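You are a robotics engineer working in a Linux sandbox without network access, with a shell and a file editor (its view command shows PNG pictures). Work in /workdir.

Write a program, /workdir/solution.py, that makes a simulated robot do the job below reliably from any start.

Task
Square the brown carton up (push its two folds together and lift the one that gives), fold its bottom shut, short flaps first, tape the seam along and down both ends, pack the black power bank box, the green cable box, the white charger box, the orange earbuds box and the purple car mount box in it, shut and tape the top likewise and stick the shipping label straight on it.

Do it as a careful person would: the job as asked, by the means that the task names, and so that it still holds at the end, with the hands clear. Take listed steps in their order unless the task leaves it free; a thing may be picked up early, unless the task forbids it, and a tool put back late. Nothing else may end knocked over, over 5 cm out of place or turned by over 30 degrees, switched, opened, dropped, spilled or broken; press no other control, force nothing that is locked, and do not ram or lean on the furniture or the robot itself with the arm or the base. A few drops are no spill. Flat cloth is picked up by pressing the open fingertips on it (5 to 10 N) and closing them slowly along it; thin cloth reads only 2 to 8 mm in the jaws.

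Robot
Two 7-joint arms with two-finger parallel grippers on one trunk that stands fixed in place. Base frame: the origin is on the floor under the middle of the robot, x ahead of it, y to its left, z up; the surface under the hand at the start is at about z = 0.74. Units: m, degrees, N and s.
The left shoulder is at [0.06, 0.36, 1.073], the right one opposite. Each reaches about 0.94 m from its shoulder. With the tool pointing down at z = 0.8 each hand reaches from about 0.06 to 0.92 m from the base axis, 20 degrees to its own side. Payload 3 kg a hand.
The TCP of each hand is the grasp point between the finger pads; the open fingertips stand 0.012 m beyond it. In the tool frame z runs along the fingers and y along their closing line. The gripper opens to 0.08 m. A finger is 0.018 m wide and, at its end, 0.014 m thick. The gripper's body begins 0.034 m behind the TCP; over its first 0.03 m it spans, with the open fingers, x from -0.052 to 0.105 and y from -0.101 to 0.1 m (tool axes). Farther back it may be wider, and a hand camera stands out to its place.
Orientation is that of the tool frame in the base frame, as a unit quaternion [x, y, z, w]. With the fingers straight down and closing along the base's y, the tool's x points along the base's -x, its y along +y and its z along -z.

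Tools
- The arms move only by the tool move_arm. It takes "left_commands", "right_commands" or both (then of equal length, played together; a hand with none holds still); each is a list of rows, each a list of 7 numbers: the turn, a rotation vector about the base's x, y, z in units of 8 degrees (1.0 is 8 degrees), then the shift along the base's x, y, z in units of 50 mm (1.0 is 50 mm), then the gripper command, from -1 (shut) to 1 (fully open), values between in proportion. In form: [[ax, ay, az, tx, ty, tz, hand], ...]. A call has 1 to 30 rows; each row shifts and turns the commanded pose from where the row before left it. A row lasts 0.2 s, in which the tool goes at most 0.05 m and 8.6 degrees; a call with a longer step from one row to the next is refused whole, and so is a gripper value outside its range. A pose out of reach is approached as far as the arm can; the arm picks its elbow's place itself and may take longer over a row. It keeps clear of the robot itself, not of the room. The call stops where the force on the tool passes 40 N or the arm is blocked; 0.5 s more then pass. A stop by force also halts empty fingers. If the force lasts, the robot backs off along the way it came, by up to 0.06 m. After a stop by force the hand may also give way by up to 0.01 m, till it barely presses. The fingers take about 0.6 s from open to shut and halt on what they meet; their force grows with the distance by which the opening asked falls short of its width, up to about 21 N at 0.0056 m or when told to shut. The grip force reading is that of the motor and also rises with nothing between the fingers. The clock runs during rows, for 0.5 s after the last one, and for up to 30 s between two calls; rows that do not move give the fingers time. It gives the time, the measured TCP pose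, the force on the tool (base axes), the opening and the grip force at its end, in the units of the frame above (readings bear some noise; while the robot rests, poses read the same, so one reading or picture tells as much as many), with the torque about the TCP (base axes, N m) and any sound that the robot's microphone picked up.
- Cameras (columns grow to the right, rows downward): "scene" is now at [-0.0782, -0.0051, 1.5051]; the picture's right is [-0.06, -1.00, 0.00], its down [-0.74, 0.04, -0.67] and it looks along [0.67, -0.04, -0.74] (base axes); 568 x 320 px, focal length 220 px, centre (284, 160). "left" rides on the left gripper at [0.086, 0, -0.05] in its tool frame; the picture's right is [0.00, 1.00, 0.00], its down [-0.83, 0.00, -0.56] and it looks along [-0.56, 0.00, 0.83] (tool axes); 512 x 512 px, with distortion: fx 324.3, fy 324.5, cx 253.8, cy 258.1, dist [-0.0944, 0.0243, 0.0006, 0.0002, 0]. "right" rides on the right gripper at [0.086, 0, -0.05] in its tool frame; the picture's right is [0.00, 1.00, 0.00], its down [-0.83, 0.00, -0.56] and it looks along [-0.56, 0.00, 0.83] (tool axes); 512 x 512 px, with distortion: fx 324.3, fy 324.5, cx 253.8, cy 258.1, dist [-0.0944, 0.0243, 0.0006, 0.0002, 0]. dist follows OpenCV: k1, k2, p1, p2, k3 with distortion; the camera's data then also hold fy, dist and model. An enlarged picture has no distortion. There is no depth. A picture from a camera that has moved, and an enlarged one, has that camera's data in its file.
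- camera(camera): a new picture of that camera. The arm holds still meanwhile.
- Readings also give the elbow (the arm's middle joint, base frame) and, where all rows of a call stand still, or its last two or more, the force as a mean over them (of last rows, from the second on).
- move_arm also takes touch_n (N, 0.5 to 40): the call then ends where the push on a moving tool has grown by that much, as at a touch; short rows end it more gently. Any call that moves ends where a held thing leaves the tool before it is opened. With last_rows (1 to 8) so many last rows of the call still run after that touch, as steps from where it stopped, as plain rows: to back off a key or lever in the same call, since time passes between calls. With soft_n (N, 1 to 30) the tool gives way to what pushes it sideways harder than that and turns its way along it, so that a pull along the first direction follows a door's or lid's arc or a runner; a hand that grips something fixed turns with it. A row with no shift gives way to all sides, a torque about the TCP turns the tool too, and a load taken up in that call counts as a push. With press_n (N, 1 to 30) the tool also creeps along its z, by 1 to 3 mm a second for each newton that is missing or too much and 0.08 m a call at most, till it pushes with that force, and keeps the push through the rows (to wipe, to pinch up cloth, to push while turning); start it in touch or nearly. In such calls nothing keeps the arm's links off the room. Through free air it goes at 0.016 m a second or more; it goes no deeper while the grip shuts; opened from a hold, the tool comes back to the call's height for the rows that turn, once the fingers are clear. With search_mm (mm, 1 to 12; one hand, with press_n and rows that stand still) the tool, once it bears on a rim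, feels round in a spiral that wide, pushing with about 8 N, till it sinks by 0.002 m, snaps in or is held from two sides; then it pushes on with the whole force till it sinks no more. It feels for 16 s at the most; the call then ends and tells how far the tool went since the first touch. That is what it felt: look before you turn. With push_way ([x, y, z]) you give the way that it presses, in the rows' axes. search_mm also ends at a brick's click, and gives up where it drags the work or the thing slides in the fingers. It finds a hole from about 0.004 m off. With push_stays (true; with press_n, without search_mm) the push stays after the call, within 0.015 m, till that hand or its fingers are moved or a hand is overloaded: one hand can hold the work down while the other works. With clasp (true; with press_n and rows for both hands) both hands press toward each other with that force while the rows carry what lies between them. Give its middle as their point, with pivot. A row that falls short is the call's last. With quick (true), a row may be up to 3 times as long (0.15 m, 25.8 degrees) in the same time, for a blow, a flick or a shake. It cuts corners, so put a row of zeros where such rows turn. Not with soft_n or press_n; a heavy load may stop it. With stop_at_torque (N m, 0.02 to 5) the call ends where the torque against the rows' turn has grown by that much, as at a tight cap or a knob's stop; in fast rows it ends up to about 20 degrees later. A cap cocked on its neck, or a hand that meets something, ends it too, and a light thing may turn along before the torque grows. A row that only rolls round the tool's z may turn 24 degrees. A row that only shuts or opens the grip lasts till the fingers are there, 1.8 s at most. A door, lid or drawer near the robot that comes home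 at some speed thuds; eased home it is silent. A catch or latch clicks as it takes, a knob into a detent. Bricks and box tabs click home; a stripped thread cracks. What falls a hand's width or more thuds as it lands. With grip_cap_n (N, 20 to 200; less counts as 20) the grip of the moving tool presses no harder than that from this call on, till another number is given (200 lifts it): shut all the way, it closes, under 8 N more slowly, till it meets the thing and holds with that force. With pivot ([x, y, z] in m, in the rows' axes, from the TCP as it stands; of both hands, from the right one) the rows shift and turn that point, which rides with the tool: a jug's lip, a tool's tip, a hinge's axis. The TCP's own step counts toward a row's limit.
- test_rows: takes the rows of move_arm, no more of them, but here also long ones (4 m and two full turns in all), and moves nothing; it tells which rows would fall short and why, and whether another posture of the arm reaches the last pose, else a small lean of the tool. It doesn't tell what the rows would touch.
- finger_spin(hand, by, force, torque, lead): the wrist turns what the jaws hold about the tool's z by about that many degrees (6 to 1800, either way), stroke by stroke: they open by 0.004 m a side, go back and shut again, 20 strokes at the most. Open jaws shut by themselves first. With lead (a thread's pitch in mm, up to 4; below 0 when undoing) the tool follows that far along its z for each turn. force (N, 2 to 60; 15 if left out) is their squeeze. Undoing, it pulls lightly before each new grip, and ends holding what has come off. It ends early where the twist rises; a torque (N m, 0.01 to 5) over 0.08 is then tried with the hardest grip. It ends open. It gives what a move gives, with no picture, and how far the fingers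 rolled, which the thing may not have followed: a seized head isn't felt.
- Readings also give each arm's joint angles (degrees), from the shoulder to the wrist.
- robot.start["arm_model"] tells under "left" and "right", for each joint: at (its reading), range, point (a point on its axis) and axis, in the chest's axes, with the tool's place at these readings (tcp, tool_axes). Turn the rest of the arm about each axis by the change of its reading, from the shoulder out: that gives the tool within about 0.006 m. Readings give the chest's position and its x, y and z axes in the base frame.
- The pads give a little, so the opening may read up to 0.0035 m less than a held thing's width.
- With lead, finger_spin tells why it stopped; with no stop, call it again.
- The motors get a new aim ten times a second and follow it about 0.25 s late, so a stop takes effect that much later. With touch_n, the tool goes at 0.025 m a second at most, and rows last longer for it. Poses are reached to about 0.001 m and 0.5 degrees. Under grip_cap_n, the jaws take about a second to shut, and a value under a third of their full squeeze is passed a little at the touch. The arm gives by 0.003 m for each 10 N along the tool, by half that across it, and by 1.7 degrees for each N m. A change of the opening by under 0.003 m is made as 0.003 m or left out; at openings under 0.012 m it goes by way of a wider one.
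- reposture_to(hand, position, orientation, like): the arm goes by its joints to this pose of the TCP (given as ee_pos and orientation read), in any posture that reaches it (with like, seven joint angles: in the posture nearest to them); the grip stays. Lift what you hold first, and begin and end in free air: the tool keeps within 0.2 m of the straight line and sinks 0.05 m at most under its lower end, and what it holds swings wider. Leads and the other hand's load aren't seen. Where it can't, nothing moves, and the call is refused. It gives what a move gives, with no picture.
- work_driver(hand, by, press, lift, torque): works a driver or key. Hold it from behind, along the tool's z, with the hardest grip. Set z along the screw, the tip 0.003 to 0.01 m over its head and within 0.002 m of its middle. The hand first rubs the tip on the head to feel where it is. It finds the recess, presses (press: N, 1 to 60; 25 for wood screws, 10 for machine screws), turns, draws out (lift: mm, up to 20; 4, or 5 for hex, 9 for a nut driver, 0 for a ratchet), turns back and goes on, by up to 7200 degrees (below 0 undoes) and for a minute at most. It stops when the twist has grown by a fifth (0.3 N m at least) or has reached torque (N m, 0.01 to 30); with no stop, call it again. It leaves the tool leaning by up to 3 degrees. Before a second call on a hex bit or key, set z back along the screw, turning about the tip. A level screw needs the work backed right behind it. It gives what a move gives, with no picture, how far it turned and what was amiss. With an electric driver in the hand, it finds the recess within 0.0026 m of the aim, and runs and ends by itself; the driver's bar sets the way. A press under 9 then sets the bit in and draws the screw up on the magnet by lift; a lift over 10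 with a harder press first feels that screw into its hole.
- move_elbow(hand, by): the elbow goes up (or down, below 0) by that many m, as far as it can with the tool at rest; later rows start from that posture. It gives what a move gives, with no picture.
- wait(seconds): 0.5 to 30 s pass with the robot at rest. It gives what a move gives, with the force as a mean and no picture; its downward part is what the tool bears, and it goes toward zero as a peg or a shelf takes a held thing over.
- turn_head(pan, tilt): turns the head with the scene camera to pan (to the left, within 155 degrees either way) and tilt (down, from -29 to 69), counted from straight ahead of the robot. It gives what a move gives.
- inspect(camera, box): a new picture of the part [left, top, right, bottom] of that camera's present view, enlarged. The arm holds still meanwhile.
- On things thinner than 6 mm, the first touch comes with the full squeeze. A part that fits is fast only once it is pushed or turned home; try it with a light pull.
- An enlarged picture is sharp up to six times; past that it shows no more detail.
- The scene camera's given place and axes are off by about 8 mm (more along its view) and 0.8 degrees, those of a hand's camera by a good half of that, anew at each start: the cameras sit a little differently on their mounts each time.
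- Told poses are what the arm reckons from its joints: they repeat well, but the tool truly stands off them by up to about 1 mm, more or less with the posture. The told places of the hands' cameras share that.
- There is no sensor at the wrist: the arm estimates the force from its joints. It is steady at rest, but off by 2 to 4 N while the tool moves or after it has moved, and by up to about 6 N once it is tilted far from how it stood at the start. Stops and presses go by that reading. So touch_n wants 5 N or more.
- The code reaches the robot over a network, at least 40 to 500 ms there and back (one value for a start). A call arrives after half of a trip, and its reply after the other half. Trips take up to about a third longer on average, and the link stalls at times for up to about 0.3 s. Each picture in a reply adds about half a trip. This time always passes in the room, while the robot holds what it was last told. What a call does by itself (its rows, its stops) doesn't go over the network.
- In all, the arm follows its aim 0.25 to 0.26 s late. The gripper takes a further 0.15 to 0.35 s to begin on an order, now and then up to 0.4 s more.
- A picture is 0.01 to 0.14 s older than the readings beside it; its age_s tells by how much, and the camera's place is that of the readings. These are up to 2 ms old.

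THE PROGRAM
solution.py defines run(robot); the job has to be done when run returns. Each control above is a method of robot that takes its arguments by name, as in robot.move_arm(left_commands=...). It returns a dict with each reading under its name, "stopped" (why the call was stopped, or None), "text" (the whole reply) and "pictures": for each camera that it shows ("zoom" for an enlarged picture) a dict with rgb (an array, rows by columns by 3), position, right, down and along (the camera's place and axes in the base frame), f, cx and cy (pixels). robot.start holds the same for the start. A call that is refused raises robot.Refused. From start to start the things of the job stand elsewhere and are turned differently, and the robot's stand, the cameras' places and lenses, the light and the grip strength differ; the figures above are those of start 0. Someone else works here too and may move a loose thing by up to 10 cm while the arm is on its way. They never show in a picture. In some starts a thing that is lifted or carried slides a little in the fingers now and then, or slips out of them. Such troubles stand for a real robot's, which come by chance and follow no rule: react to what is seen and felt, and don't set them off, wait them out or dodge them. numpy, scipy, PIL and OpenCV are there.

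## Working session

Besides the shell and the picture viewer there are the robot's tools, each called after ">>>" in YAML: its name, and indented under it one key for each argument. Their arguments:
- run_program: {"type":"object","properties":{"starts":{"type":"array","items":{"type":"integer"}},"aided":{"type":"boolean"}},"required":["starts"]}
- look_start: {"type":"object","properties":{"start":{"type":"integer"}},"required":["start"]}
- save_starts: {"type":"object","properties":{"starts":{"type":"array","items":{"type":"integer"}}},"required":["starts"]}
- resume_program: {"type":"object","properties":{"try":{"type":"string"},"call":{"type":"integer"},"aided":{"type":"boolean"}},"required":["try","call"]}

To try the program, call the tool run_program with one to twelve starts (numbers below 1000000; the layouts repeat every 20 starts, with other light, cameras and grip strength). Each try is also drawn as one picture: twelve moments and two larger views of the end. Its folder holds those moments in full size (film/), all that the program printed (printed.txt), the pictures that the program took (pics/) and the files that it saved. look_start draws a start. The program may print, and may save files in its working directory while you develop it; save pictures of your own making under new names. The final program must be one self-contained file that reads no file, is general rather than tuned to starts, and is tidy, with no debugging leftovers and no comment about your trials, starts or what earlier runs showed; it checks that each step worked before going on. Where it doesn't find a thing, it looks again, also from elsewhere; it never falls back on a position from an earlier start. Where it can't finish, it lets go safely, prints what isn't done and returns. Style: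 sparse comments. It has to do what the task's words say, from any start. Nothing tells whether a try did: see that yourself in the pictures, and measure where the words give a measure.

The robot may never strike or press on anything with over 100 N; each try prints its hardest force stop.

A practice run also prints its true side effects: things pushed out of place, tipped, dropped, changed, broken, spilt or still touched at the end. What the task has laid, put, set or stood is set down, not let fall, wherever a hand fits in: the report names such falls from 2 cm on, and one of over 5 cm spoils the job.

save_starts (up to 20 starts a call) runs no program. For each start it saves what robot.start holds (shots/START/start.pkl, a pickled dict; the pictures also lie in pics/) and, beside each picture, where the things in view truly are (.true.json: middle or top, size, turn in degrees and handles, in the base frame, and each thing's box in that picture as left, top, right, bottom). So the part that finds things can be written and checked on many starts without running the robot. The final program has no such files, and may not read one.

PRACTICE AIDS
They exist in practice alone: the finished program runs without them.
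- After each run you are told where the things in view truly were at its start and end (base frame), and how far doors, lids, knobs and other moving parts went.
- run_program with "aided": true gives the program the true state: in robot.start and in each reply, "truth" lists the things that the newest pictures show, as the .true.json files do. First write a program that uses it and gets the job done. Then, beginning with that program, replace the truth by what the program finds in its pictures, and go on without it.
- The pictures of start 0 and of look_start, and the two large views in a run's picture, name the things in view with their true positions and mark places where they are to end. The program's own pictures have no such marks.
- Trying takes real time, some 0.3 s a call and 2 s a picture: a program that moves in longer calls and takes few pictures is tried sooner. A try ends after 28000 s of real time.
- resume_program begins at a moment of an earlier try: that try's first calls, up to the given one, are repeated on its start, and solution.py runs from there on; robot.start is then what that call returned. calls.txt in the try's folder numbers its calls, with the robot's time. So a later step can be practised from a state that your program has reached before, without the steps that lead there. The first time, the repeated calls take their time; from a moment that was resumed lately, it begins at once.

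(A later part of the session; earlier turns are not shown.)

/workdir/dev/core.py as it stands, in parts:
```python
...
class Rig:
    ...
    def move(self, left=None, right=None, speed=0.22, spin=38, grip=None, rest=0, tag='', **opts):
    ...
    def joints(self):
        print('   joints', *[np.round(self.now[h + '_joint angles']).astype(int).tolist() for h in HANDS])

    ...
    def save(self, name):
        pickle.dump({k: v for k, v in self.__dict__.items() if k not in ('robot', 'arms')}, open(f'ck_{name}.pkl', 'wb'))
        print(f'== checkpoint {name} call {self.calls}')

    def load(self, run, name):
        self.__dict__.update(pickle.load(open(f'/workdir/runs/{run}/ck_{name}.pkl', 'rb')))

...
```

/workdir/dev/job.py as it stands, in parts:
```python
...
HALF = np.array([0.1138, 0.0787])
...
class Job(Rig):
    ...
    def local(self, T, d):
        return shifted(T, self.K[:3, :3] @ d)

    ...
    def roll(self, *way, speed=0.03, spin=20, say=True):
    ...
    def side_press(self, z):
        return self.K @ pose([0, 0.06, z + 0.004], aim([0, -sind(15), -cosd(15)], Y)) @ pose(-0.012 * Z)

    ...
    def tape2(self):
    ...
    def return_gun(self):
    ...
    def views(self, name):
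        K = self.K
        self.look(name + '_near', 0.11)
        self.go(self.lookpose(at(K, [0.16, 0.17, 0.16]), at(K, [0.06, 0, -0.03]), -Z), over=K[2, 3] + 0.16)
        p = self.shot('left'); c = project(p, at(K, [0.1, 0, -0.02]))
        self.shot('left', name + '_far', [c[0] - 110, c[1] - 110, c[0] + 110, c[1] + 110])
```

```bash
cd /workdir; cat dev/core.py
```

```text
import pickle, time
import numpy as np
from scipy.spatial.transform import Rotation
from PIL import Image

TABLE = 0.74
HANDS = ('left', 'right')
X, Y, Z = np.eye(3)

def unit(v):
    v = np.asarray(v, float)
    return v / np.linalg.norm(v)

def turn(axis, degrees):
    return Rotation.from_rotvec(unit(axis) * np.radians(degrees)).as_matrix()

def rotvec(R):
    return Rotation.from_matrix(R).as_rotvec(degrees=True)

def pose(p=(0, 0, 0), R=np.eye(3)):
    T = np.eye(4)
    T[:3, :3], T[:3, 3] = R, p
    return T

def aim(z, x):
    """Tool axes with the fingers along z and the camera's side toward x."""
    z = unit(z)
    x = unit(np.asarray(x, float) - z * np.dot(x, z))
    return np.column_stack([x, np.cross(z, x), z])

def at(T, p):
    return np.asarray(p, float) @ T[:3, :3].T + T[:3, 3]

def shifted(T, d):
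    return pose(T[:3, 3] + d, T[:3, :3])

def about(point, axis, degrees):
    R = turn(axis, degrees)
    return pose(point - R @ point, R)

sind, cosd = (lambda a: np.sin(np.radians(a))), (lambda a: np.cos(np.radians(a)))
inv = np.linalg.inv
DOWN = aim(-Z, -X)

class Stuck(Exception):
    pass

class Arm:
    REST = np.array([0, 15, 15, 120, 20, 65, -45.])
    WEIGHT = np.array([1, 0.3, 1.5, 0.2, 0.35, 0.5, 0.1])

    def __init__(self, model, chest):
        self.zero, self.range = np.array(model['at']), np.array(model['range'])
        self.points = at(chest, model['point'])
        self.axes = [chest[:3, :3] @ unit(a) for a in model['axis']]
        self.tool = chest @ pose(model['tcp'], Rotation.from_matrix(np.array(model['tool_axes']).T).as_matrix())

    def chain(self, q):
        T, points, axes = np.eye(4), [], []
        for p, a, d in zip(self.points, self.axes, q - self.zero):
            points.append(at(T, p))
            axes.append(T[:3, :3] @ a)
            T = T @ about(p, a, d)
        return T @ self.tool, np.array(points), np.array(axes)

    def solve(self, goal, seed, steps=60):
        q = np.array(seed, float)
        for _ in range(steps):
            T, points, axes = self.chain(q)
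            miss = np.r_[goal[:3, 3] - T[:3, 3], 0.2 * np.radians(rotvec(goal[:3, :3] @ T[:3, :3].T))]
            J = np.vstack([np.cross(axes, T[:3, 3] - points).T, 0.2 * axes.T])
            free = np.linalg.svd(J)[2][-1]
            step = J.T @ np.linalg.solve(J @ J.T + 2e-4 * np.eye(6), miss)
            step += 0.5 * free * (free @ (self.WEIGHT * np.radians(self.REST - q)))
            q = np.clip(q + np.degrees(step) * min(1, 0.4 / np.abs(step).max()), self.range[:, 0] + 3, self.range[:, 1] - 3)
            if np.abs(step).max() < 2e-3:
                break
        return q, np.linalg.norm(miss)

    def posture(self, goal):
        tries = [self.solve(goal, [0, 20, 20, 120, bend, 65, roll]) for bend in (10, 70) for roll in (-150, -45, 60)]
        return min(tries, key=lambda t: 1e7 * max(t[1] - 0.002, 0) + self.WEIGHT @ (t[0] - self.REST) ** 2)

class Rig:
    def __init__(self, robot):
        self.robot, self.now = robot, robot.start
        self.cmd = {h: self.tcp(h) for h in HANDS}
        self.opening = {h: 0.08 for h in HANDS}
        self.calls = 0
        self.truth = {}
        self.verbose = True
        self.model()
        self.note(robot.start)

    def model(self):
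        s = self.robot.start
        if 'arm_model' not in s:
            s = pickle.load(open('/workdir/shots/0/start.pkl', 'rb'))
        chest = pose(s['chest position'], np.array(s['chest axes']).T)
        self.arms = {h: Arm(s['arm_model'][h], chest) for h in HANDS}

    def swing(self, h, goal, over=None):
        """Poses up to a height, across while the wrist turns as its joints would, and down to the goal."""
        arm, begin = self.arms[h], self.cmd[h]
        q0 = np.array(self.now[h + '_joint angles'])
        q1, miss = arm.posture(goal)
        if miss > 0.01:
            raise Stuck(f'a pose is out of the {h} arm\'s reach')
        a, b = begin[:3, 3].copy(), goal[:3, 3].copy()
        a[2], b[2] = max(a[2], over or 0), max(b[2], over or 0)
        way = [pose(a + t * (b - a), arm.chain(q0 + t * (q1 - q0))[0][:3, :3]) for t in np.arange(1, 6) / 6]
        return [pose(a, begin[:3, :3])] + way + [pose(b, goal[:3, :3]), goal]

    def go(self, left=None, right=None, over=None, **opts):
        return self.move(*[None if T is None else self.swing(h, T, over) for h, T in zip(HANDS, (left, right))], **opts)

    def note(self, r):
        for t in r.get('truth') or []:
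            self.truth[t['name']] = dict(t, call=self.calls)

    def call(self, name, **kw):
        r = getattr(self.robot, name)(**kw)
        self.calls += 1
        if 'left_ee_pos' in r:
            self.now = r
        self.note(r)
        return r

    def tcp(self, h):
        return pose(self.now[h + '_ee_pos'], Rotation.from_quat(self.now[h + '_orientation']).as_matrix())

    def force(self, h):
        return np.array(self.now[h + '_contact_force'])

    def gap(self, h):
        return self.now[h + '_finger_gap']

    def move(self, left=None, right=None, speed=0.22, spin=38, grip=None, rest=0, tag='', **opts):
        ways = {h: (w if isinstance(w, list) else [w]) for h, w in zip(HANDS, (left, right)) if w is not None}
        self.opening.update(grip or {})
        for h in grip or {}:
            ways.setdefault(h, [self.cmd[h]])
        count = max(map(len, ways.values()))
        rows, ends = {h: [] for h in ways}, {h: [] for h in ways}
        last = {h: self.cmd[h] for h in ways}
        for i in range(count):
            goal = {h: w[min(i, len(w) - 1)] for h, w in ways.items()}
            step = {h: (goal[h][:3, 3] - last[h][:3, 3], rotvec(goal[h][:3, :3] @ last[h][:3, :3].T)) for h in ways}
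            n = max(int(np.ceil(max(np.linalg.norm(d) / speed, np.linalg.norm(w) / spin, 0.01) / 0.2 - 1e-6)) for d, w in step.values())
            for h, (d, w) in step.items():
                rows[h] += [[*(w / n / 8), *(d / n / 0.05), self.opening[h] / 0.04 - 1]] * n
            last = goal
        for h in ways:
            rows[h] += [[0.0] * 6 + [self.opening[h] / 0.04 - 1]] * rest
        total = len(next(iter(rows.values())))
        for k in range(0, total, 30):
            r = self.call('move_arm', **{h + '_commands': [[float(v) for v in row] for row in rows[h][k:k + 30]] for h in ways}, **opts)
            short = [k for k in r if 'out of reach' in k]
            if r['stopped'] or short:
                break
        for h in ways:
            self.cmd[h] = self.tcp(h) if r['stopped'] or short or 'press_n' in opts else last[h]
        if self.verbose:
            o = f"#{self.calls} t{r['time']:.0f} {tag}"
            for h in ways:
                T = self.tcp(h)
                e = np.round((T[:3, 3] - last[h][:3, 3]) * 1000).astype(int)
                o += f" | {h[0]} {np.round(T[:3, 3], 3).tolist()} e{e.tolist()} {np.linalg.norm(rotvec(T[:3, :3] @ last[h][:3, :3].T)):.0f}d F{self.force(h).tolist()} g{self.gap(h) * 1000:.1f}/{self.now[h + '_grasp_force']:.0f}"
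            extra = {k: str(v)[:90] for k, v in r.items() if not k.startswith(('left_', 'right_', 'chest', 'head', 'left joints', 'right joints', 'stopped in', 'stops so')) and k not in ('time', 'text', 'pictures', 'truth') and v}
            print(o, extra or '')
        if short:
            self.joints()
            raise Stuck(r[short[0]])
        if r['stopped'] and 'touch_n' not in opts and self.strict:
            self.joints()
            raise Stuck(r['stopped'])
        return r['stopped']

    strict = True

    def grip(self, rest=0, **openings):
        return self.move(grip=openings, rest=rest)

    def sync(self):
        self.call('wait', seconds=0.5)
        self.cmd = {h: self.tcp(h) for h in HANDS}

    def joints(self):
        print('   joints', *[np.round(self.now[h + '_joint angles']).astype(int).tolist() for h in HANDS])

    def shot(self, cam, name=None, box=None):
        r = self.call('camera', camera=cam) if box is None else self.call('inspect', camera=cam, box=[int(b) for b in box])
        p = list(r['pictures'].values())[0]
        if name:
            Image.fromarray(p['rgb']).save(name + '.png')
        return p

    def lookpose(self, cam, target, down):
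        cam = np.array(cam, float); a = unit(np.array(target) - cam)
        dn = unit(np.array(down, float) - a * (np.dot(down, a))); r = np.cross(dn, a)
        R = np.array([r, dn, a]).T @ np.array([[0, 1, 0], [-.827, 0, -.562], [-.562, 0, .827]])
        R = Rotation.from_matrix(R).as_matrix()
        return pose(cam - R @ [0.086, 0, -0.05], R)

    def peek(self, name, centre, half=0.25):
        from vis0 import project
        cam = self.robot.start['pictures'].get('scene') if not hasattr(self, 'scene') else self.scene
        self.scene = {k: v for k, v in cam.items() if k != 'rgb'}
        c = project(cam, centre); s = half * cam['f'] / np.linalg.norm(centre - cam['position'])
        return self.shot('scene', name, [max(0, c[0] - s * 1.775), max(0, c[1] - s), min(568, c[0] + s * 1.775), min(320, c[1] + s)])

    def carton(self):
        o = ''
        for n, t in self.truth.items():
            if n.startswith('brown') and t['call'] == self.calls:
                s = ''.join(w[0] for w in n.split()[2:]) if 'back' not in n else 'B' + ''.join(w[0] for w in n.split()[3:])
                o += f" {s}={t['now']:.0f}" if 'now' in t else f" [{s} {t.get('centre', t.get('top'))} y{t.get('yaw')} t{t.get('tilt')}]"
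        print('   carton', o)

    def save(self, name):
        pickle.dump({k: v for k, v in self.__dict__.items() if k not in ('robot', 'arms')}, open(f'ck_{name}.pkl', 'wb'))
        print(f'== checkpoint {name} call {self.calls}')

    def load(self, run, name):
        self.__dict__.update(pickle.load(open(f'/workdir/runs/{run}/ck_{name}.pkl', 'rb')))

def true_gun(b):
    t = b.truth['red tape gun']; T = b.tcp('right')
    c, h = np.array(t['centre']), np.array(t['handles'][0])
    v = T[:3, 1] * b.__dict__.get('vsign', 1)
    u = unit(c - h - 0.0164 * v); v = unit(v - u * (u @ v))
    G = pose(c, np.column_stack([u, v, np.cross(u, v)]))
    g = inv(G) @ T
    print('   grasp in gun', np.round(g[:3, 3], 4), 'droop', round(np.degrees(np.arcsin(g[0, 2])), 1), 'twist', round(np.degrees(np.arcsin(g[0, 1])), 1), 'roller', np.round(at(G, [0.1415, -0.0505, 0]), 3), t['tilt'], t['call'] == b.calls)
    return g
```

```bash
cd /workdir; cat dev/job.py; cat solution.py
```

```text
from core import *
from vis0 import project

ROLLER = np.array([0.1415, -0.0505, 0])
HALF = np.array([0.1138, 0.0787])
SKEW = -10

def yaw_of(T):
    return np.degrees(np.arctan2(T[1, 0], T[0, 0]))

def flat(x, y, z, yaw):
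    return pose([x, y, z], turn(Z, yaw))

def between(A, B, t):
    return pose(A[:3, 3] + t * (B[:3, 3] - A[:3, 3]), Rotation.from_rotvec(t * rotvec(B[:3, :3] @ A[:3, :3].T), degrees=True).as_matrix() @ A[:3, :3])

class Job(Rig):
    held = np.array([-0.033, -0.0165, 0.0065])
    droop = 21.5

    def sounds(self):
        return str(self.now.get('heard') or '')

    def look(self, name=None, half=0.2):
        self.peek(name, self.K[:3, 3], half)
        self.carton()

    def locate(self, z=None):
        self.look()
        t = self.truth['brown carton inside']
        if t['call'] != self.calls:
            for cam in HANDS:
                self.shot(cam); t = self.truth['brown carton inside']
                if t['call'] == self.calls: break
        old = self.K
        self.K = flat(*t['top'][:2], z or old[2, 3], (t['yaw'] + 90) % 180 - 90)
        print('   moved', np.round((inv(old) @ self.K)[:2, 3], 4), round(yaw_of(self.K) - yaw_of(old), 1), t['call'] == self.calls)

    def local(self, T, d):
        return shifted(T, self.K[:3, :3] @ d)

    def push(self, h):
        return self.K[:3, :3].T @ np.array(self.now.get(h + '_mean force', self.now[h + '_contact_force']))

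    def pairs(self, make, *way, **opts):
        return self.move(*[[make(s, *w) for w in way] for s in (1, -1)], tag=str([w for w in way[-1] if np.ndim(w) == 0]), **opts)

    def survey(self):
        self.move(pose([0.34, 0.25, 1.15], DOWN), pose([0.34, -0.25, 1.15], DOWN))
        self.shot('left'); self.shot('right')
        t = self.truth
        self.edge = 0.28 + 0.05 * round((t['black power bank box']['centre'][0] - 0.39) / 0.05)
        self.side = 0.05 * round((t['black power bank box']['centre'][1] - 0.25) / 0.05)
        self.G = flat(*t['red tape gun']['centre'], t['red tape gun']['yaw'])
        self.C = flat(*t['brown carton']['centre'][:2], TABLE, t['brown carton']['yaw'] + 90)
        self.lane = np.clip(0, self.side - 0.08, self.side - 0.02)
        print('edge', self.edge, 'side', self.side)

    def centre_blank(self):
        def press(s, C, z): return C @ pose([0, -0.075 + s * 0.12, z + 0.0235 - 0.0015 * s], aim(-Z, s * Y))
        C, goal = self.C, flat(self.edge + 0.13, self.side + 0.045, TABLE, 0)
        self.go(*[press(s, C, 0.05) for s in (1, -1)], over=0.95, grip=dict(left=0.04, right=0.04))
        self.pairs(press, (C, 0.008), speed=0.1)
        self.pairs(press, (C, -0.003), speed=0.03, rest=2)
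        self.pairs(press, *[(between(C, goal, t), -0.003) for t in (0.25, 0.5, 0.75, 1)], speed=0.06, rest=1)
        self.pairs(press, (goal, 0.07))
        self.K = goal; self.look()
        t = self.truth['brown carton']
        self.C = flat(*t['centre'][:2], TABLE, t['yaw'] + 90)
        print('   off', np.round((inv(goal) @ self.C)[:2, 3], 4), t['yaw'] + 90, t['call'] == self.calls)

    def open_blank(self):
        C = self.C
        def folds(s, opened, rolled, slid=0, out=0, up=0):
            crease = np.array([-0.01, -0.108 + 0.127 * slid, 0])
            if s > 0:
                p, tilt, deep = [0, 0.218 * cosd(rolled), 0.218 * sind(rolled) + 0.004], max(0, opened - rolled - 37), 0.0095
            else:
                p, deep = [0, -0.149 * cosd(opened - rolled), 0.149 * sind(opened - rolled) + 0.003], 0.011
                tilt = np.interp(opened, [10, 30], [-6, 0]) + max(0, rolled - 35)
                deep = np.interp(opened, [14, 45], [0.0115, 0.006])
            return C @ pose(crease + p + [0, s * out, up], turn(X, -s * tilt) @ aim(-Z, s * Y)) @ pose([0.009, 0, -deep])
        self.pairs(folds, (0, 0, 0, 0.008, 0.07), (0, 0, 0, 0.008, 0.02), speed=0.15)
        self.pairs(folds, (0, 0, 0, 0.008), (0, 0, 0, -0.001), speed=0.03, rest=1)
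        self.pairs(folds, (8, 8, 0, -0.001), (14, 11, 0, -0.001), (22, 13, 0, -0.001), speed=0.04, rest=2)
        self.pairs(folds, (30, 15), (38, 17), (45, 19), (53, 22), (60, 24), speed=0.06, rest=2)
        self.look()
        self.pairs(folds, (70, 27), (80, 30), (90, 34), (98, 38, 0.1), (106, 43, 0.2), (114, 48, 0.3), (122, 53, 0.4), (130, 57, 0.5), (134, 60, 0.5), speed=0.07, rest=20)
        self.pairs(folds, (125, 63, 0.6), (115, 67, 0.7), (105, 71, 0.85), (96, 74, 1), (88, 76, 1), speed=0.07, rest=1)
        self.move(shifted(self.cmd['left'], 0.05 * Y), shifted(self.cmd['right'], -0.03 * Y), speed=0.04)
        self.move([shifted(self.cmd['left'], [0, 0.04, 0.02])], [shifted(self.cmd['right'], [0, -0.01, 0.14])])
        self.K = C @ pose([0, -0.061, HALF[0]])
        self.look()

    def clasp(self, s, frame, grasp, out):
        """A hand whose fingertips meet a long wall; grasp is (x, z, roll) in the frame."""
        x, z, roll, pitch = grasp
        return frame @ pose([x, s * (HALF[1] + out), z], turn(Y, roll) @ turn(X, -s * pitch) @ aim(-s * Y, Z)) @ pose(-0.012 * Z)

    def tumble(self, begin, end, grasp, reach, lift):
        """Clasps the carton and turns it a quarter round its short axis, top away from the robot."""
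        self.pairs(self.clasp, (begin, grasp, 0.005), speed=0.06)
        self.pairs(self.clasp, (begin, grasp, -0.005), speed=0.02, rest=2)
        def way(t):
            T = between(begin, end, t)
            T[2, 3] = TABLE + reach[0] * cosd(90 * t) + reach[1] * sind(90 * t) + lift
            return T @ pose(R=turn(Y, 90 * t))
        self.pairs(self.clasp, *[(way(t), grasp, -0.005) for t in np.linspace(0, 1, 13)], speed=0.1, rest=1); self.joints()
        final = end @ pose(R=turn(Y, 90))
        self.pairs(self.clasp, (final, grasp, -0.005), speed=0.03, rest=2)
        self.pairs(self.clasp, (final, grasp, 0.035), speed=0.04)

    def stand_up(self):
        begin, grasp = self.K, (-0.005, 0.045, -90, 0)
        near = [self.clasp(1, begin, grasp, 0.11), self.clasp(-1, begin, grasp, 0.03)]
        self.move(*[[shifted(T, 0.05 * Z), T] for T in near], grip=dict(left=0.06, right=0.06)); self.joints()
        end = flat(self.edge + 0.12, self.lane, TABLE + 0.127, SKEW)
        self.tumble(begin, end, grasp, (0.114, 0.127), 0.015)
        self.K = end @ pose([0, 0, 0.05])
        self.locate()

    def end_hand(self, s, x, z):
        return self.K @ pose([-s * x, 0, z + 0.012], aim(-Z, s * Y))

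    def fold_shorts(self):
        self.go(*[self.end_hand(s, 0.142, 0.096) for s in (1, -1)], over=self.K[2, 3] + 0.143, grip=dict(left=0, right=0)); self.joints()
        self.pairs(self.end_hand, (0.142, 0.058), (0.131, 0.058), speed=0.1)
        for g in (0.03, 0.055, 0.08):
            self.grip(left=g, right=g)
        self.pairs(self.end_hand, (0.118, 0.046), (0.108, 0.031), (0.108, 0.011), (0.118, 0.001), (0.127, -0.004), (0.127, -0.021), speed=0.06, rest=12)
        self.pairs(self.end_hand, (0.127, 0.1))
        self.move(*[self.local(self.cmd[h], [0, s * 0.17, 0.02]) for h, s in zip(HANDS, (1, -1))])
        self.locate()

    def fold_longs(self):
        def tips(z): return self.K @ pose([0, 0.04, z + 0.012], aim(-Z, Y))
        def right(a, lift=0, r=0.0725):
            off, tilt = (np.interp(a, [0, 35, 50, 60, 70, 80, 90], v) for v in ([0, 0, 0.002, 0.0036, 0.006, 0.007, 0.003], [12, 25, 30, 40, 45, 48, 50]))
            p = [0.085, r * sind(a) - off * cosd(a) - 0.077, r * cosd(a) + off * sind(a) + lift]
            return self.K @ pose(p, aim([0, sind(tilt), -cosd(tilt)], -Y)) @ pose(-0.012 * Z)
        def left(a, lift=0):
            r = np.interp(a, [50, 90], [0.0725, 0.077])
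            return self.K @ pose([-0.07, 0.077 - r * sind(a), r * cosd(a) + 0.012 + lift], DOWN)
        self.move([self.local(tips(0.12), 0.13 * Y), tips(0.1)], [self.local(right(0, 0.05), -0.1 * Y), right(0, 0.03)], grip=dict(right=0))
        self.move([tips(0.04), tips(-0.007)], speed=0.08, rest=2)
        self.move(None, [right(a) for a in range(0, 36, 5)], speed=0.04, rest=1)
        self.move([tips(0.1), self.local(tips(0.1), [-0.05, 0.12, 0.01])])
        self.move(None, [right(a) for a in range(40, 91, 5)] + [right(90, r=0.066)], speed=0.05, rest=1); self.joints()
        self.go(self.local(left(0, 0.03), 0.1 * Y), grip=dict(left=0))
        self.move(left(0, 0.03))
        self.locate()
        self.move([left(a) for a in range(0, 85, 7)] + [left(90, -0.003)], speed=0.045, rest=1)
        self.move(grip=dict(left=0.02), rest=3)
        self.move(None, [self.local(self.cmd['right'], d) for d in ([0, -0.02, 0.03], [0.0, -0.15, 0.09])], speed=0.15)
        self.locate()

    def in_hand(self, droop=None):
        return pose(self.held, turn(Y, -(self.droop if droop is None else droop)) @ DOWN)

    def gun(self, x, z, lean, twist=0, yaw=0, frame=None, droop=None):
        R = turn(Z, yaw) @ np.column_stack([-Z, X, -Y]) @ turn(Z, -lean)
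        return (self.K if frame is None else frame) @ pose([x, 0, z], R) @ pose(-ROLLER) @ about(self.held, Z, -twist) @ self.in_hand(droop)

    def roll(self, *way, speed=0.03, spin=20, say=True):
        self.verbose = False
        self.move(right=[self.gun(*w) for w in way], speed=speed, spin=spin, rest=3)
        self.verbose = True
        F, heard = self.push('right'), self.sounds()
        o = f"#{self.calls} {np.round(way[-1], 4).tolist()} F{np.round(F, 1).tolist()} M{self.now['right_moment'][1]} g{self.gap('right') * 1000:.1f} {heard} {self.now['stopped'] or ''}{self.now.get('hardest press of base, trunk or arm so far', '')}"
        if say:
            self.shot('right'); t = self.truth['red tape gun']; T = self.tcp('right')
            c, h = np.array(t['centre']), np.array(t['handles'][0]); v = T[:3, 1]
            u = unit(c - h - 0.0164 * v); v = unit(v - u * (u @ v)); G = pose(c, np.column_stack([u, v, np.cross(u, v)])); g = inv(G) @ T
            o += f" true {np.round(at(inv(self.K) @ G, ROLLER), 4).tolist()} tw{np.degrees(np.arcsin(g[0, 1])):.1f} dr{np.degrees(np.arcsin(g[0, 2])):.1f} u{g[0, 3]:.4f}"
        print(o)
        return heard

    def see_gun(self):
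        self.shot('right'); g = true_gun(self)
        self.held, self.droop = g[:3, 3], np.degrees(np.arcsin(g[0, 2]))

    def take_gun(self):
        G = self.G
        self.held, self.droop = np.array([-0.033, -0.0165, 0.006]), -9
        level = G @ self.in_hand()
        grasp = G @ pose(self.held, turn(X, -10) @ self.in_hand()[:3, :3])
        self.go(right=shifted(grasp, 0.1 * Z), over=self.K[2, 3] + 0.1, grip=dict(right=0.055))
        self.move(right=grasp, speed=0.1)
        self.grip(right=0, rest=5)
        self.move(right=shifted(level, 0.1 * Z), speed=0.06, rest=1)
        self.move(right=shifted(level, 0.24 * Z))
        spot = flat(np.clip(G[0, 3], 0.52, 0.6), G[1, 3] - 0.02, TABLE, -45)
        def stand(z, droop): return self.gun(0, 0, -10, frame=spot @ pose(z * Z, turn(X, -22)), droop=droop)
        self.go(right=stand(0.08, 0)); self.joints()
        self.see_gun()
        if self.droop > -6:
            self.move(right=stand(0.03, self.droop), speed=0.1)
            self.move(right=stand(0.017, self.droop), speed=0.03, rest=2)
            self.move(right=stand(0.017, -12), spin=25, rest=2)
            self.move(right=stand(0.04, -12), speed=0.05, rest=1)
            self.see_gun(); self.joints()
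        self.move(right=stand(self.K[2, 3] - TABLE + 0.06, self.droop))
        self.move(right=self.gun(0.16, 0.05, 15)); self.joints()

    def lean_on(self, T, force):
        """Brings the left hand down at T until it presses with about that force."""
        self.move(shifted(T, 0.003 * Z), speed=0.06, rest=3)
        for _ in range(4):
            lack = force - self.push('left')[2]
            if abs(lack) < 3:
                break
            self.move(shifted(self.cmd['left'], -np.clip(lack / 3000, -0.005, 0.005) * Z), speed=0.03, rest=3)

    def rolled(self, x, z, normal, lean, load=1, yaw=0):
        """Gun setting that presses the roller on the point (x, z), whose normal leans by that much from the vertical."""
        axis = lean + 10.6
        sink = 0.0015 * load * cosd(axis - normal)
        return (x + 0.01 * sind(normal) - sink * sind(axis), z + 0.01 * cosd(normal) - sink * cosd(axis), lean, -6 * load * sind(axis - normal), yaw)

    def side_press(self, z):
        return self.K @ pose([0, 0.06, z + 0.004], aim([0, -sind(15), -cosd(15)], Y)) @ pose(-0.012 * Z)

    def tape(self):
        R, end, top = self.rolled, HALF[0], 0.0025
        self.roll((0.15, 0.02, 45), (0.14, -0.054, 45), speed=0.1, spin=35, say=False); self.joints()
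        self.roll(R(end, -0.054, 90, 45, 0.3), say=False)
        for k, load in enumerate((0.8, 1.1, 1.4, 1.7, 2.0, 2.3)):
            if 'rip' in self.roll(R(end, -0.054 + 0.002 * (k % 2), 90, 45, load, 2.5 * (-1) ** k), spin=8): break
        self.roll(R(end, -0.04, 90, 45, load), R(end, -0.015, 90, 40, load))
        self.roll(R(end, -0.002, 90, 10, 0.8), R(end, top, 80, -15, 0.7))
        self.roll((0.118, 0.009, -18, 3), (0.113, 0.0135, -20, 2))
        self.roll((0.105, 0.0125, -20, 1.5), R(0.098, top, 0, -18))
        self.roll(R(0.05, top, 0, -3))
        self.save('top')
        self.tape2()

    def tape2(self):
        R, end, top = self.rolled, HALF[0], 0.0025
        self.roll((0.055, 0.02, 0), say=False)
        self.move(shifted(self.cmd['left'], 0.012 * Z), grip=dict(left=0.06), rest=2)
        self.cmd['left'] = self.K @ pose([-0.07, 0, 0.024], DOWN)
        self.cmd['left'] = self.tcp('left')
        self.lean_on(self.K @ pose([-0.07, 0, 0.012], DOWN), 12)
        goal = flat(min(0.62, self.edge + 0.275), min(0.07, self.side + 0.07), self.K[2, 3], 0)
        way = [between(self.K, goal, t) @ inv(self.K) for t in (0.33, 0.67, 1)]
        self.move(*[[T @ self.cmd[h] for T in way] for h in HANDS], speed=0.06, rest=2)
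        self.K = goal
        self.move([shifted(self.cmd['left'], 0.04 * Z), self.local(self.cmd['left'], [0, 0.13, 0.04])])
        self.go(self.local(self.side_press(0.04), [-0.03, 0.07, 0]), grip=dict(left=0.07))
        self.locate()
        self.move(self.side_press(0.02))
        self.lean_on(self.side_press(0), 14)
        self.roll((0.058, 0.018, -5), R(0.058, top, 0, -5), R(0.02, top, 0, -12))
        self.roll(R(-0.04, top, 0, -28), R(-0.09, top, 0, -45))
        self.roll(R(-end, top, 0, -55), R(-end, top, -30, -62))
        self.roll(R(-end, top, -60, -70), R(-end, top, -90, -75)); self.joints()
        self.roll(R(-end, -0.02, -90, -72))
        self.roll(R(-end, -0.062, -90, -55)); self.joints()
        self.save('down')
        for lean in (-50, -45, -41, -37, -33, -29):
            if 'snap' in self.roll(R(-end, -0.062, -90, lean)): break
        self.joints()
        self.roll((-0.15, -0.055, -40), (-0.15, 0.04, -35), speed=0.1)
        self.move([self.side_press(0.04), self.local(self.side_press(0.12), 0.1 * Y)])

    def return_gun(self):
        G = shifted(self.G, 0.02 * Y)
        self.move(right=self.local(self.cmd['right'], [0.1, -0.15, 0.03]))
        self.go(right=shifted(G @ self.in_hand(), 0.1 * Z), over=self.K[2, 3] + 0.13)
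        self.see_gun()
        self.move(right=shifted(G @ self.in_hand(), 0.012 * Z), speed=0.1)
        self.move(right=G @ self.in_hand(), speed=0.03, rest=3)
        self.grip(right=0.05, rest=3)
        self.move(right=shifted(G @ self.in_hand(), 0.12 * Z), speed=0.1)
        self.shot('right'); t = self.truth['red tape gun']; print('gun', t['centre'], t['yaw'], t['tilt'])
        self.G = flat(*t['centre'], t['yaw'])

    def views(self, name):
        K = self.K
        self.look(name + '_near', 0.11)
        self.go(self.lookpose(at(K, [0.16, 0.17, 0.16]), at(K, [0.06, 0, -0.03]), -Z), over=K[2, 3] + 0.16)
        p = self.shot('left'); c = project(p, at(K, [0.1, 0, -0.02]))
        self.shot('left', name + '_far', [c[0] - 110, c[1] - 110, c[0] + 110, c[1] + 110])
import sys; sys.path.insert(0,'/workdir/dev')
from job import *
def run(robot):
    b=Job(robot); b.load('063_start17','gun'); b.strict=False
    b.tape(); b.save('cut'); b.return_gun(); b.save('taped'); b.views('a')
```

```bash
cd /workdir; cat runs/065_start17/printed.txt | cut -c1-260; sed -n 1,200p runs/065_start17/calls.txt | tail -70 | cut -c1-100
```

```text
#62 [0.14, -0.054, 45.0] F[-1.1, -0.0, -0.7] M0.25 g22.0  
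   joints [-35, -21, 91, 141, 32, 43, 22] [-2, 34, 11, 112, 109, 76, 75]
#63 [0.1235, -0.0542, 45.0, 1.0169, 0.0] F[1.5, -0.7, -3.0] M0.01 g22.0  
#64 [0.123, -0.0546, 45.0, 2.7118, 2.5] F[1.1, -3.2, -4.1] M-0.12 g22.0 rip  true [0.1236, -0.0008, -0.0524] tw0.8 dr-6.7 u-0.0339
#66 [0.1231, -0.0156, 40.0, 3.0467, 0.0] F[4.1, -1.8, -2.6] M-0.06 g22.0 rip, rip  true [0.1232, 0.0008, -0.0143] tw1.2 dr-6.7 u-0.0334
#69 [0.1237, 0.0041, -15.0, 4.18, 0.0] F[1.9, -0.4, -1.2] M0.04 g22.6   true [0.1216, 0.0004, 0.0014] tw3.2 dr-6.4 u-0.0340
#71 [0.113, 0.0135, -20.0, 2.0] F[0.2, 0.5, 0.7] M-0.09 g22.4   true [0.116, -0.0019, 0.0108] tw2.6 dr-7.1 u-0.0347
#73 [0.0982, 0.011, -18.0, 0.7728, 0.0] F[0.9, -0.1, 9.4] M-0.16 g22.4 rip  true [0.1069, 0.0025, 0.0128] tw2.5 dr-6.3 u-0.0347
#75 [0.0498, 0.011, -3.0, -0.7935, 0.0] F[0.6, -0.9, 11.8] M0.6 g22.0 rip  true [0.0553, 0.0006, 0.0121] tw0.8 dr-7.1 u-0.0343
== checkpoint top call 76
#77 [0.055, 0.02, 0.0] F[-2.6, -3.5, -3.1] M0.22 g22.0  
#78 t171  | l [0.333, -0.022, 0.938] e[-1, 0, -6] 0d F[0.3, 0.8, -0.3] g60.0/0 
#79 t173  | l [0.337, -0.023, 0.932] e[1, 0, 0] 0d F[-0.6, -0.4, 0.0] g60.0/0 
#80 t174  | l [0.337, -0.024, 0.931] e[1, 0, 3] 0d F[-2.9, 2.3, 10.1] g59.9/0 
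#81 t179  | l [0.485, 0.068, 0.931] e[0, -2, 3] 0d F[-3.3, -1.2, 7.6] g60.0/0 | r [0.644, 0.066, 1.109] e[0, 1, -2] 0d F[-1.1, -1.3, -1.2] g22.0/21 
#82 t180  | l [0.485, 0.198, 0.968] e[0, -2, 0] 0d F[-0.8, -1.9, 1.6] g60.0/0 
#83 t185  | l [0.525, 0.203, 0.973] e[0, 0, 0] 0d F[0.3, 0.6, -0.9] g69.9/0 
   carton  [ [0.554, 0.144, 0.866] y179.0 t90] [i [0.553, 0.067, 0.911] y179.0 tNone] ftf=1 lw=88 Bbf=90 lbf=90 fbf=90 rw=88 rbf=90
   moved [-0.002 -0.003] -1.0 True
#85 t186  | l [0.554, 0.13, 0.953] e[0, 0, 0] 0d F[-0.4, 0.6, 0.5] g69.9/0 
#86 t188  | l [0.554, 0.13, 0.936] e[0, 0, 0] 0d F[0.6, 1.6, 1.1] g69.9/0 
#87 t190  | l [0.554, 0.13, 0.932] e[0, 0, 1] 0d F[-0.1, 0.3, 4.3] g69.9/0 
#88 t191  | l [0.554, 0.13, 0.932] e[0, 0, 4] 1d F[-2.7, 1.1, 12.0] g69.9/0 
#89 [0.02, 0.011, -12.0, 0.1466, 0.0] F[7.5, -0.4, 6.4] M-0.32 g22.0 rip, rip  true [0.0294, -0.0007, 0.0136] tw0.6 dr-6.7 u-0.0335
#92 [-0.0893, 0.0115, -45.0, 3.3898, 0.0] F[1.0, 0.1, 2.8] M-0.02 g23.4 rip  true [-0.0827, -0.0115, 0.0134] tw4.8 dr-10.0 u-0.0342
#94 [-0.1177, 0.0103, -62.0, 2.1893, 0.0] F[2.6, -1.4, 3.1] M-0.09 g23.0 rip  true [-0.111, -0.0127, 0.014] tw3.9 dr-10.5 u-0.0348
#96 [-0.1226, 0.0019, -75.0, -2.5925, 0.0] F[1.0, -1.6, 2.8] M-0.23 g22.4   true [-0.1144, -0.013, 0.0136] tw1.8 dr-10.4 u-0.0348
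   joints [-29, 14, 52, 132, 5, 34, -73] [16, -3, 31, 159, 130, 77, -59]
#98 [-0.1226, -0.0206, -72.0, -2.8722, 0.0] F[-1.6, -0.1, 5.8] M-0.83 g24.3   true [-0.1034, -0.0107, 0.014] tw7.7 dr-9.7 u-0.0361
#100 [-0.1231, -0.0627, -55.0, -4.2868, 0.0] F[-2.9, -2.2, 9.9] M-1.33 g30.8 rip  true [-0.0661, 0.0113, 0.0182] tw23.5 dr-2.0 u-0.0408
   joints [-29, 14, 52, 132, 4, 34, -73] [14, 4, 28, 154, 126, 78, -46]
== checkpoint down call 101
#102 [-0.1232, -0.0627, -50.0, -4.6364, 0.0] F[-3.2, -2.8, 7.5] M-1.34 g31.4   true [-0.0586, 0.0165, 0.0176] tw24.3 dr-0.8 u-0.0413
#104 [-0.1233, -0.0627, -45.0, -4.9507, 0.0] F[-3.7, -1.7, 8.8] M-1.63 g32.1   true [-0.0496, 0.0204, 0.0183] tw25.9 dr0.5 u-0.0422
#106 [-0.1234, -0.0627, -41.0, -5.1751, 0.0] F[-3.6, -2.0, 10.2] M-1.84 g32.9   true [-0.0408, 0.0213, 0.0183] tw27.2 dr0.8 u-0.0429
#108 [-0.1235, -0.0626, -37.0, -5.3743, 0.0] F[-5.3, -3.9, 13.8] M-1.85 g33.4   true [-0.0334, 0.0232, 0.0184] tw28.0 dr1.6 u-0.0435
#110 [-0.1236, -0.0625, -33.0, -5.5473, 0.0] F[-6.8, -6.3, 17.3] M-2.05 g34.4   true [-0.0245, 0.0254, 0.0189] tw29.5 dr2.8 u-0.0441
#112 [-0.1237, -0.0624, -29.0, -5.6933, 0.0] F[-4.3, -6.1, 15.5] M-2.38 g35.7   true [-0.0147, 0.0287, 0.0186] tw31.3 dr4.0 u-0.0447
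   joints [-29, 14, 51, 132, 4, 34, -74] [10, 3, 26, 148, 122, 78, -16]
#114 [-0.15, 0.04, -35.0] F[-0.3, -0.1, -3.9] M0.44 g23.2   true [-0.1514, 0.0252, 0.0201] tw-3.7 dr2.4 u-0.0517
#116 t237  | l [0.556, 0.229, 1.052] e[0, -1, 0] 0d F[0.2, -0.3, 0.6] g69.9/0 
== checkpoint cut call 116
#117 t238  | r [0.429, -0.085, 1.148] e[1, 1, -2] 0d F[-1.9, 0.8, -2.2] g23.2/21 {'heard': 'snap'}
#118 t244  | r [0.472, -0.31, 0.872] e[2, 2, -2] 1d F[-0.2, -2.1, -3.1] g22.0/21 
   grasp in gun [-0.0522 -0.0168  0.002 ] droop 25.2 twist 0.3 roller [ 0.639 -0.308  0.767] 32 True
#120 t248  | r [0.454, -0.314, 0.781] e[2, 1, -2] 0d F[0.4, -0.1, 0.2] g22.0/21 
#121 t250  | r [0.453, -0.314, 0.771] e[2, 2, 0] 0d F[-0.4, 0.1, 9.8] g22.0/20 
#122 t253  | r [0.453, -0.314, 0.771] e[2, 2, 0] 0d F[-0.4, 0.5, 3.7] g50.0/0 
#123 t255  | r [0.454, -0.314, 0.888] e[2, 1, -3] 0d F[-0.4, -2.0, 0.4] g50.0/0 
gun [0.501, -0.286, 0.769] 12.0 0
== checkpoint taped call 124
   carton  [ [0.554, 0.144, 0.866] y179.0 t90] [i [0.553, 0.067, 0.911] y179.0 tNone] Bw=93 lw=87 Bbf=90 lbf=90 fbf=90 rw=87 rbf=90
#126 t262  | l [0.697, 0.203, 0.985] e[-1, -1, 1] 0d F[1.8, -2.5, 3.6] g69.9/0 
59 138.8 s move_arm
60 140.8 s move_arm
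61 141.0 s inspect
62 144.5 s move_arm
63 146.4 s move_arm
64 148.1 s move_arm
65 148.3 s camera
66 151.7 s move_arm
67 151.9 s camera
68 158.7 s move_arm
69 160.2 s move_arm
70 160.5 s camera
71 162.9 s move_arm
72 163.1 s camera
73 165.1 s move_arm
74 165.3 s camera
75 167.6 s move_arm
76 167.8 s camera
77 169.8 s move_arm
78 171.1 s move_arm
79 172.6 s move_arm
80 174.1 s move_arm
81 178.8 s move_arm
82 180.4 s move_arm
83 184.9 s move_arm
84 185.1 s inspect
85 186.5 s move_arm
86 188.2 s move_arm
87 189.7 s move_arm
88 191.2 s move_arm
89 195.5 s move_arm
90 195.7 s camera
91 202.5 s move_arm
92 205.0 s move_arm
93 205.2 s camera
94 209.4 s move_arm
95 209.7 s camera
96 212.9 s move_arm
97 213.1 s camera
98 215.1 s move_arm
99 215.3 s camera
100 217.9 s move_arm
101 218.1 s camera
102 220.2 s move_arm
103 220.4 s camera
104 222.4 s move_arm
105 222.6 s camera
106 224.6 s move_arm
107 224.8 s camera
108 226.8 s move_arm
109 227.0 s camera
110 229.1 s move_arm
111 229.3 s camera
112 231.3 s move_arm
113 231.5 s camera
114 234.7 s move_arm
115 234.9 s camera
116 236.7 s move_arm
117 238.4 s move_arm
118 243.9 s move_arm
119 244.1 s camera
120 248.5 s move_arm
121 250.2 s move_arm
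122 252.7 s move_arm
123 254.6 s move_arm
124 254.8 s camera
125 255.2 s inspect
126 261.7 s move_arm
127 261.9 s camera
128 262.2 s inspect
```

```bash
cd /workdir; cat runs/041_start0/printed.txt | cut -c1-240; echo; cat runs/040_start0/printed.txt | cut -c1-240; cat runs/041_start0/solution.py
```

```text
#96 t176 (-0.121, -0.015, -80) | r [0.356, -0.016, 0.965] e[-2, 0, -1] 1d F[-6.8, 1.1, -4.5] g22.0/21 {'heard': 'rip'}
#97 t178 (-0.118, -0.025, -72) | r [0.371, -0.017, 0.979] e[-1, -1, -1] 1d F[-5.4, 1.1, -4.6] g22.5/21 
#98 t180 (-0.116, -0.035, -64) | r [0.387, -0.017, 0.991] e[-1, -1, -1] 1d F[-3.6, 0.8, -4.0] g22.7/22 {'heard': 'rip'}
#99 t182 (-0.114, -0.045, -56) | r [0.406, -0.017, 1.001] e[-1, -1, -1] 1d F[-3.9, 0.7, -4.4] g23.0/21 
#100 t184 (-0.114, -0.055, -48) | r [0.426, -0.016, 1.008] e[0, 0, -1] 1d F[-2.8, 0.6, -4.1] g23.0/21 
   grasp in gun [-0.0402 -0.017   0.0071] droop 20.0 twist -2.6 roller [ 0.53  -0.013  0.855] 89 True
#102 t186 (-0.12, -0.055, -40) | r [0.441, -0.017, 1.022] e[0, -1, -1] 0d F[-0.1, 0.7, -3.3] g23.0/20 
#103 t188  | r [0.398, -0.016, 1.014] e[1, 0, 0] 0d F[0.5, 0.4, -4.1] g23.0/21 
#104 t191  | r [0.426, -0.017, 1.144] e[0, -1, -1] 0d F[-0.2, -0.4, -4.7] g24.8/21 {'heard': 'snap'}
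#105 t193  | r [0.425, -0.266, 1.145] e[0, 0, 0] 0d F[-0.6, 1.5, -4.1] g22.5/21 
   carton  [ [0.654, 0.067, 0.866] y-180.0 t90] [i [0.654, -0.009, 0.911] y-180.0 tNone] Bw=91 Bbf=90 fbf=90 ftf=-0 rw=89 rbf=90 rtf=0
#107 t197  | l [0.486, 0.056, 0.931] e[4, 3, 7] 0d F[6.9, -1.2, 13.2] g59.2/0 
   carton  [ [0.487, 0.067, 0.866] y-180.0 t90] [i [0.487, -0.01, 0.911] y-180.0 tNone] Bw=91 Bbf=90 fbf=90 ftf=-0 rw=89 rbf=90 rtf=0
#109 t201  | r [0.732, -0.017, 1.026] e[1, 0, 0] 1d F[0.0, 0.6, -3.1] g22.0/21 
== checkpoint back call 109
#110 t203 (0.135, -0.045, 15) | r [0.702, -0.017, 1.038] e[0, 0, 0] 0d F[1.3, 0.5, -3.8] g22.0/21 
#111 t207 (0.11, -0.012, 15) | r [0.678, -0.018, 1.072] e[2, -1, 0] 1d F[1.9, 0.1, -5.2] g22.7/22 
   joints [-2, 9, 38, 132, -8, 41, -48] [-10, 29, 32, 98, 65, 60, 80]
#112 t209 (0.135, -0.012, 15) | r [0.702, -0.017, 1.072] e[0, 0, 0] 0d F[-0.6, -0.3, -3.9] g22.0/21 
#113 t212 (0.135, -0.045, 25) | r [0.73, -0.017, 1.022] e[1, 0, 0] 0d F[0.5, 0.3, -3.7] g22.0/21 
#114 t216 (0.112, -0.012, 25) | r [0.709, -0.018, 1.055] e[3, -1, 0] 1d F[3.0, 0.3, -5.8] g22.7/21 
   joints [-2, 9, 38, 132, -8, 41, -48] [-8, 38, 29, 87, 60, 66, 91]
#115 t218 (0.135, -0.012, 25) | r [0.73, -0.018, 1.056] e[1, -1, 0] 0d F[-0.5, -0.2, -4.6] g22.0/21 
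#116 t221 (0.135, -0.045, 35) | r [0.754, -0.017, 1.001] e[1, 0, 0] 0d F[0.2, 0.8, -4.0] g22.0/21 
#117 t224 (0.115, -0.012, 35) | r [0.735, -0.018, 1.035] e[2, -1, 0] 1d F[3.1, -0.6, -5.0] g22.7/21 
   joints [-2, 9, 38, 132, -8, 41, -48] [-5, 46, 27, 76, 58, 71, 103]
#118 t226 (0.135, -0.012, 35) | r [0.754, -0.018, 1.034] e[0, -1, 0] 0d F[-0.2, 1.1, -5.6] g22.0/21 
#119 t230 (0.135, -0.045, 45) | r [0.775, -0.017, 0.976] e[1, 0, -1] 0d F[0.4, 0.3, -4.8] g22.0/22 
#120 t233 (0.118, -0.012, 45) | r [0.759, -0.019, 1.01] e[2, -2, 0] 1d F[3.8, 0.2, -5.4] g22.5/21 
   joints [-2, 9, 38, 132, -8, 41, -49] [-3, 56, 26, 63, 55, 77, 114]
#121 t235 (0.135, -0.012, 45) | r [0.775, -0.017, 1.009] e[1, 0, -1] 0d F[0.0, 0.9, -4.2] g22.0/21 

#87 t158 (np.float64(-0.09), 0.009, np.float64(-45.0)) | r [0.348, -0.017, 1.078] e[0, -1, 0] 1d F[0.3, 0.2, 3.3] g22.0/21 {'heard': 'rip, rip, rip'}
   grasp in gun [-0.0391 -0.0166  0.0071] droop 21.3 twist 1.5 roller [ 0.458 -0.01   0.931] 90 True
#89 t159  | l [0.543, 0.058, 0.958] e[0, 4, 0] 0d F[1.5, -1.2, 1.4] g60.0/0 | r [0.348, -0.016, 1.088] e[1, 0, -2] 1d F[0.4, -0.1, -4.4] g22.0/21 
#90 t160  | l [0.542, 0.057, 0.959] e[0, 4, 0] 0d F[1.1, -0.6, 2.7] g60.0/0 
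#91 t162  | l [0.542, 0.056, 0.931] e[0, 3, 4] 0d F[0.6, -1.1, 9.1] g60.0/0 
#92 t166  | l [0.652, 0.057, 0.931] e[0, 4, 4] 0d F[-0.4, -1.7, 8.6] g60.0/0 | r [0.459, -0.018, 1.089] e[2, -2, -2] 1d F[1.3, -3.0, -4.6] g22.0/21 
   carton  [ [0.652, 0.068, 0.866] y180.0 t90] [i [0.652, -0.009, 0.911] y180.0 tNone] Bw=91 Bbf=90 fbf=90 ftf=-0 rw=89 rbf=90 rtf=0
#94 t167  | l [0.652, 0.057, 0.931] e[0, 4, 7] 0d F[-2.3, -1.1, 14.1] g60.0/0 
== checkpoint out call 94
#95 t172 (-0.122, 0.004, -70) | r [0.371, -0.016, 1.015] e[0, -1, 0] 0d F[-1.3, 0.1, 0.3] g22.0/21 {'heard': 'rip'}
   grasp in gun [-0.0399 -0.0171  0.007 ] droop 20.8 twist 0.6 roller [ 0.531 -0.011  0.924] 90 True
#97 t177 (-0.122, -0.012, -95) | r [0.344, -0.017, 0.921] e[-2, -1, -2] 0d F[-4.9, 0.7, -4.0] g22.0/21 {'heard': 'rip'}
   grasp in gun [-0.0396 -0.0173  0.0068] droop 20.0 twist 0.6 roller [ 0.528 -0.014  0.905] 90 True
#99 t181 (-0.122, -0.06, -95) | r [0.344, -0.017, 0.874] e[-2, -1, -1] 0d F[-5.8, 1.9, -2.9] g22.0/21 {'heard': 'rip'}
   grasp in gun [-0.0395 -0.0169  0.007 ] droop 20.6 twist 0.6 roller [ 0.528 -0.012  0.857] 90 True
   joints [1, 33, 30, 99, -19, 54, -51] [-24, 35, 48, 159, 132, 75, -113]
#101 t183  | r [0.329, -0.016, 0.921] e[0, 0, -1] 0d F[-0.8, 1.3, -4.1] g22.0/21 
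#102 t186  | r [0.397, -0.016, 1.098] e[0, 0, -1] 0d F[0.3, 0.3, -3.2] g22.0/20 
#103 t189  | r [0.397, -0.267, 1.098] e[-1, -1, -1] 0d F[0.0, 0.8, -2.2] g22.0/21 {'heard': 'snap'}
   carton  [ [0.654, 0.067, 0.866] y-180.0 t90] [i [0.654, -0.009, 0.911] y-180.0 tNone] Bw=91 Bbf=90 fbf=90 ftf=-0 rw=89 rbf=90 rtf=0
import sys; sys.path.insert(0,'/workdir/dev')
from core import *
def run(robot):
    b=Rig(robot); b.load('040_start0','out'); b.strict=False
    K=pose([0.652,-0.009,0.917])
    g=pose([-0.04,-0.0167,0.007],turn(Y,-21.5)@aim(-Z,-X))
    def gun(x,z,n):
        R=np.column_stack([-Z,X,-Y])@turn(Z,-n)
        return K@pose([x,0,z],R)@pose([-0.1415,0.0505,0])@g
    def go(*W,**k):
        b.move(None,[gun(*w) for w in W],speed=0.03,spin=20,rest=3,tag=str(W[-1]),**k)
    go((-0.09,0.008,-45),(-0.11,0.006,-60),(-0.122,0.004,-70),(-0.126,0.0,-80),(-0.124,-0.008,-85),(-0.121,-0.015,-80))
    go((-0.118,-0.025,-72)); go((-0.116,-0.035,-64)); go((-0.114,-0.045,-56)); go((-0.114,-0.055,-48)); b.shot('right'); true_gun(b)
    go((-0.12,-0.055,-40))
    b.move(None,gun(-0.15,-0.055,-45),speed=0.05,rest=2)
    b.move(None,gun(-0.15,0.06,-35),speed=0.1,rest=2)
    b.move(None,shifted(b.cmd['right'],[0.0,-0.25,0])); b.peek('h',np.array([0.6,0,0.89]),0.11); b.carton()
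    b.move(shifted(b.cmd['left'],[-0.17,0,0]),speed=0.06,rest=2); b.peek('i',np.array([0.5,0,0.89]),0.2); b.carton()
    t=b.truth['brown carton inside']; K=pose([*t['top'][:2],0.917],turn(Z,(t['yaw']+90)%180-90))
    b.move(None,[shifted(gun(0.15,0.06,20),[0,-0.15,0]),gun(0.15,0.06,20),gun(0.15,-0.05,20)])
    b.save('back')
    for n,x in ((15,0.11),(25,0.112),(35,0.115),(45,0.118)):
        go((0.135,-0.045,n)); go((x,-0.045,n),(x,-0.012,n)); h=b.now.get('heard'); b.joints()
        if h: break
        go((0.135,-0.012,n))
```

```bash
cd /workdir; python - <<'E'
s=open('dev/job.py').read()
a=s.index("        self.roll((0.058, 0.018, -5)")
b=s.index("    def return_gun")
s=s[:a]+'''        self.save('side')
        self.tape3()

    def tape3(self):
        R, end, top = self.rolled, HALF[0], 0.0025
        self.roll((0.062, 0.022, 12), R(0.062, top, 0, 12, 0.6), R(0.02, top, 0, 20, 0.6))
        self.roll(R(-0.04, top, 0, 25, 0.6))
        self.roll(R(-end + 0.01, top, 0, 28, 0.6)); self.joints()
        self.roll(R(-end, top, 0, 28, 0.6), R(-end, top, -30, 5, 0.7))
        self.roll(R(-end, top, -60, -22, 0.7))
        self.roll(R(-end, top, -90, -52, 0.7)); self.joints()
        self.roll(R(-end, -0.02, -90, -60, 0.8))
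        self.roll(R(-end, -0.062, -90, -58, 0.8)); self.joints()
        self.save('down')
        for lean in (-50, -45, -41, -37, -33, -29):
            if 'snap' in self.roll(R(-end, -0.062, -90, lean)): break
        self.joints()
        self.roll((-0.15, -0.055, -40), (-0.15, 0.04, -35), speed=0.1)
        self.move([self.side_press(0.04), self.local(self.side_press(0.12), 0.1 * Y)])

'''+s[b:]
open('dev/job.py','w').write(s)
open('solution.py','w').write('''import sys; sys.path.insert(0,'/workdir/dev')
from job import *
def run(robot):
    b=Job(robot); b.load('065_start17','top'); b.strict=False
    b.tape2(); b.save('cut'); b.return_gun(); b.save('taped'); b.views('a')
''')
E
```

```text
(no output)
```

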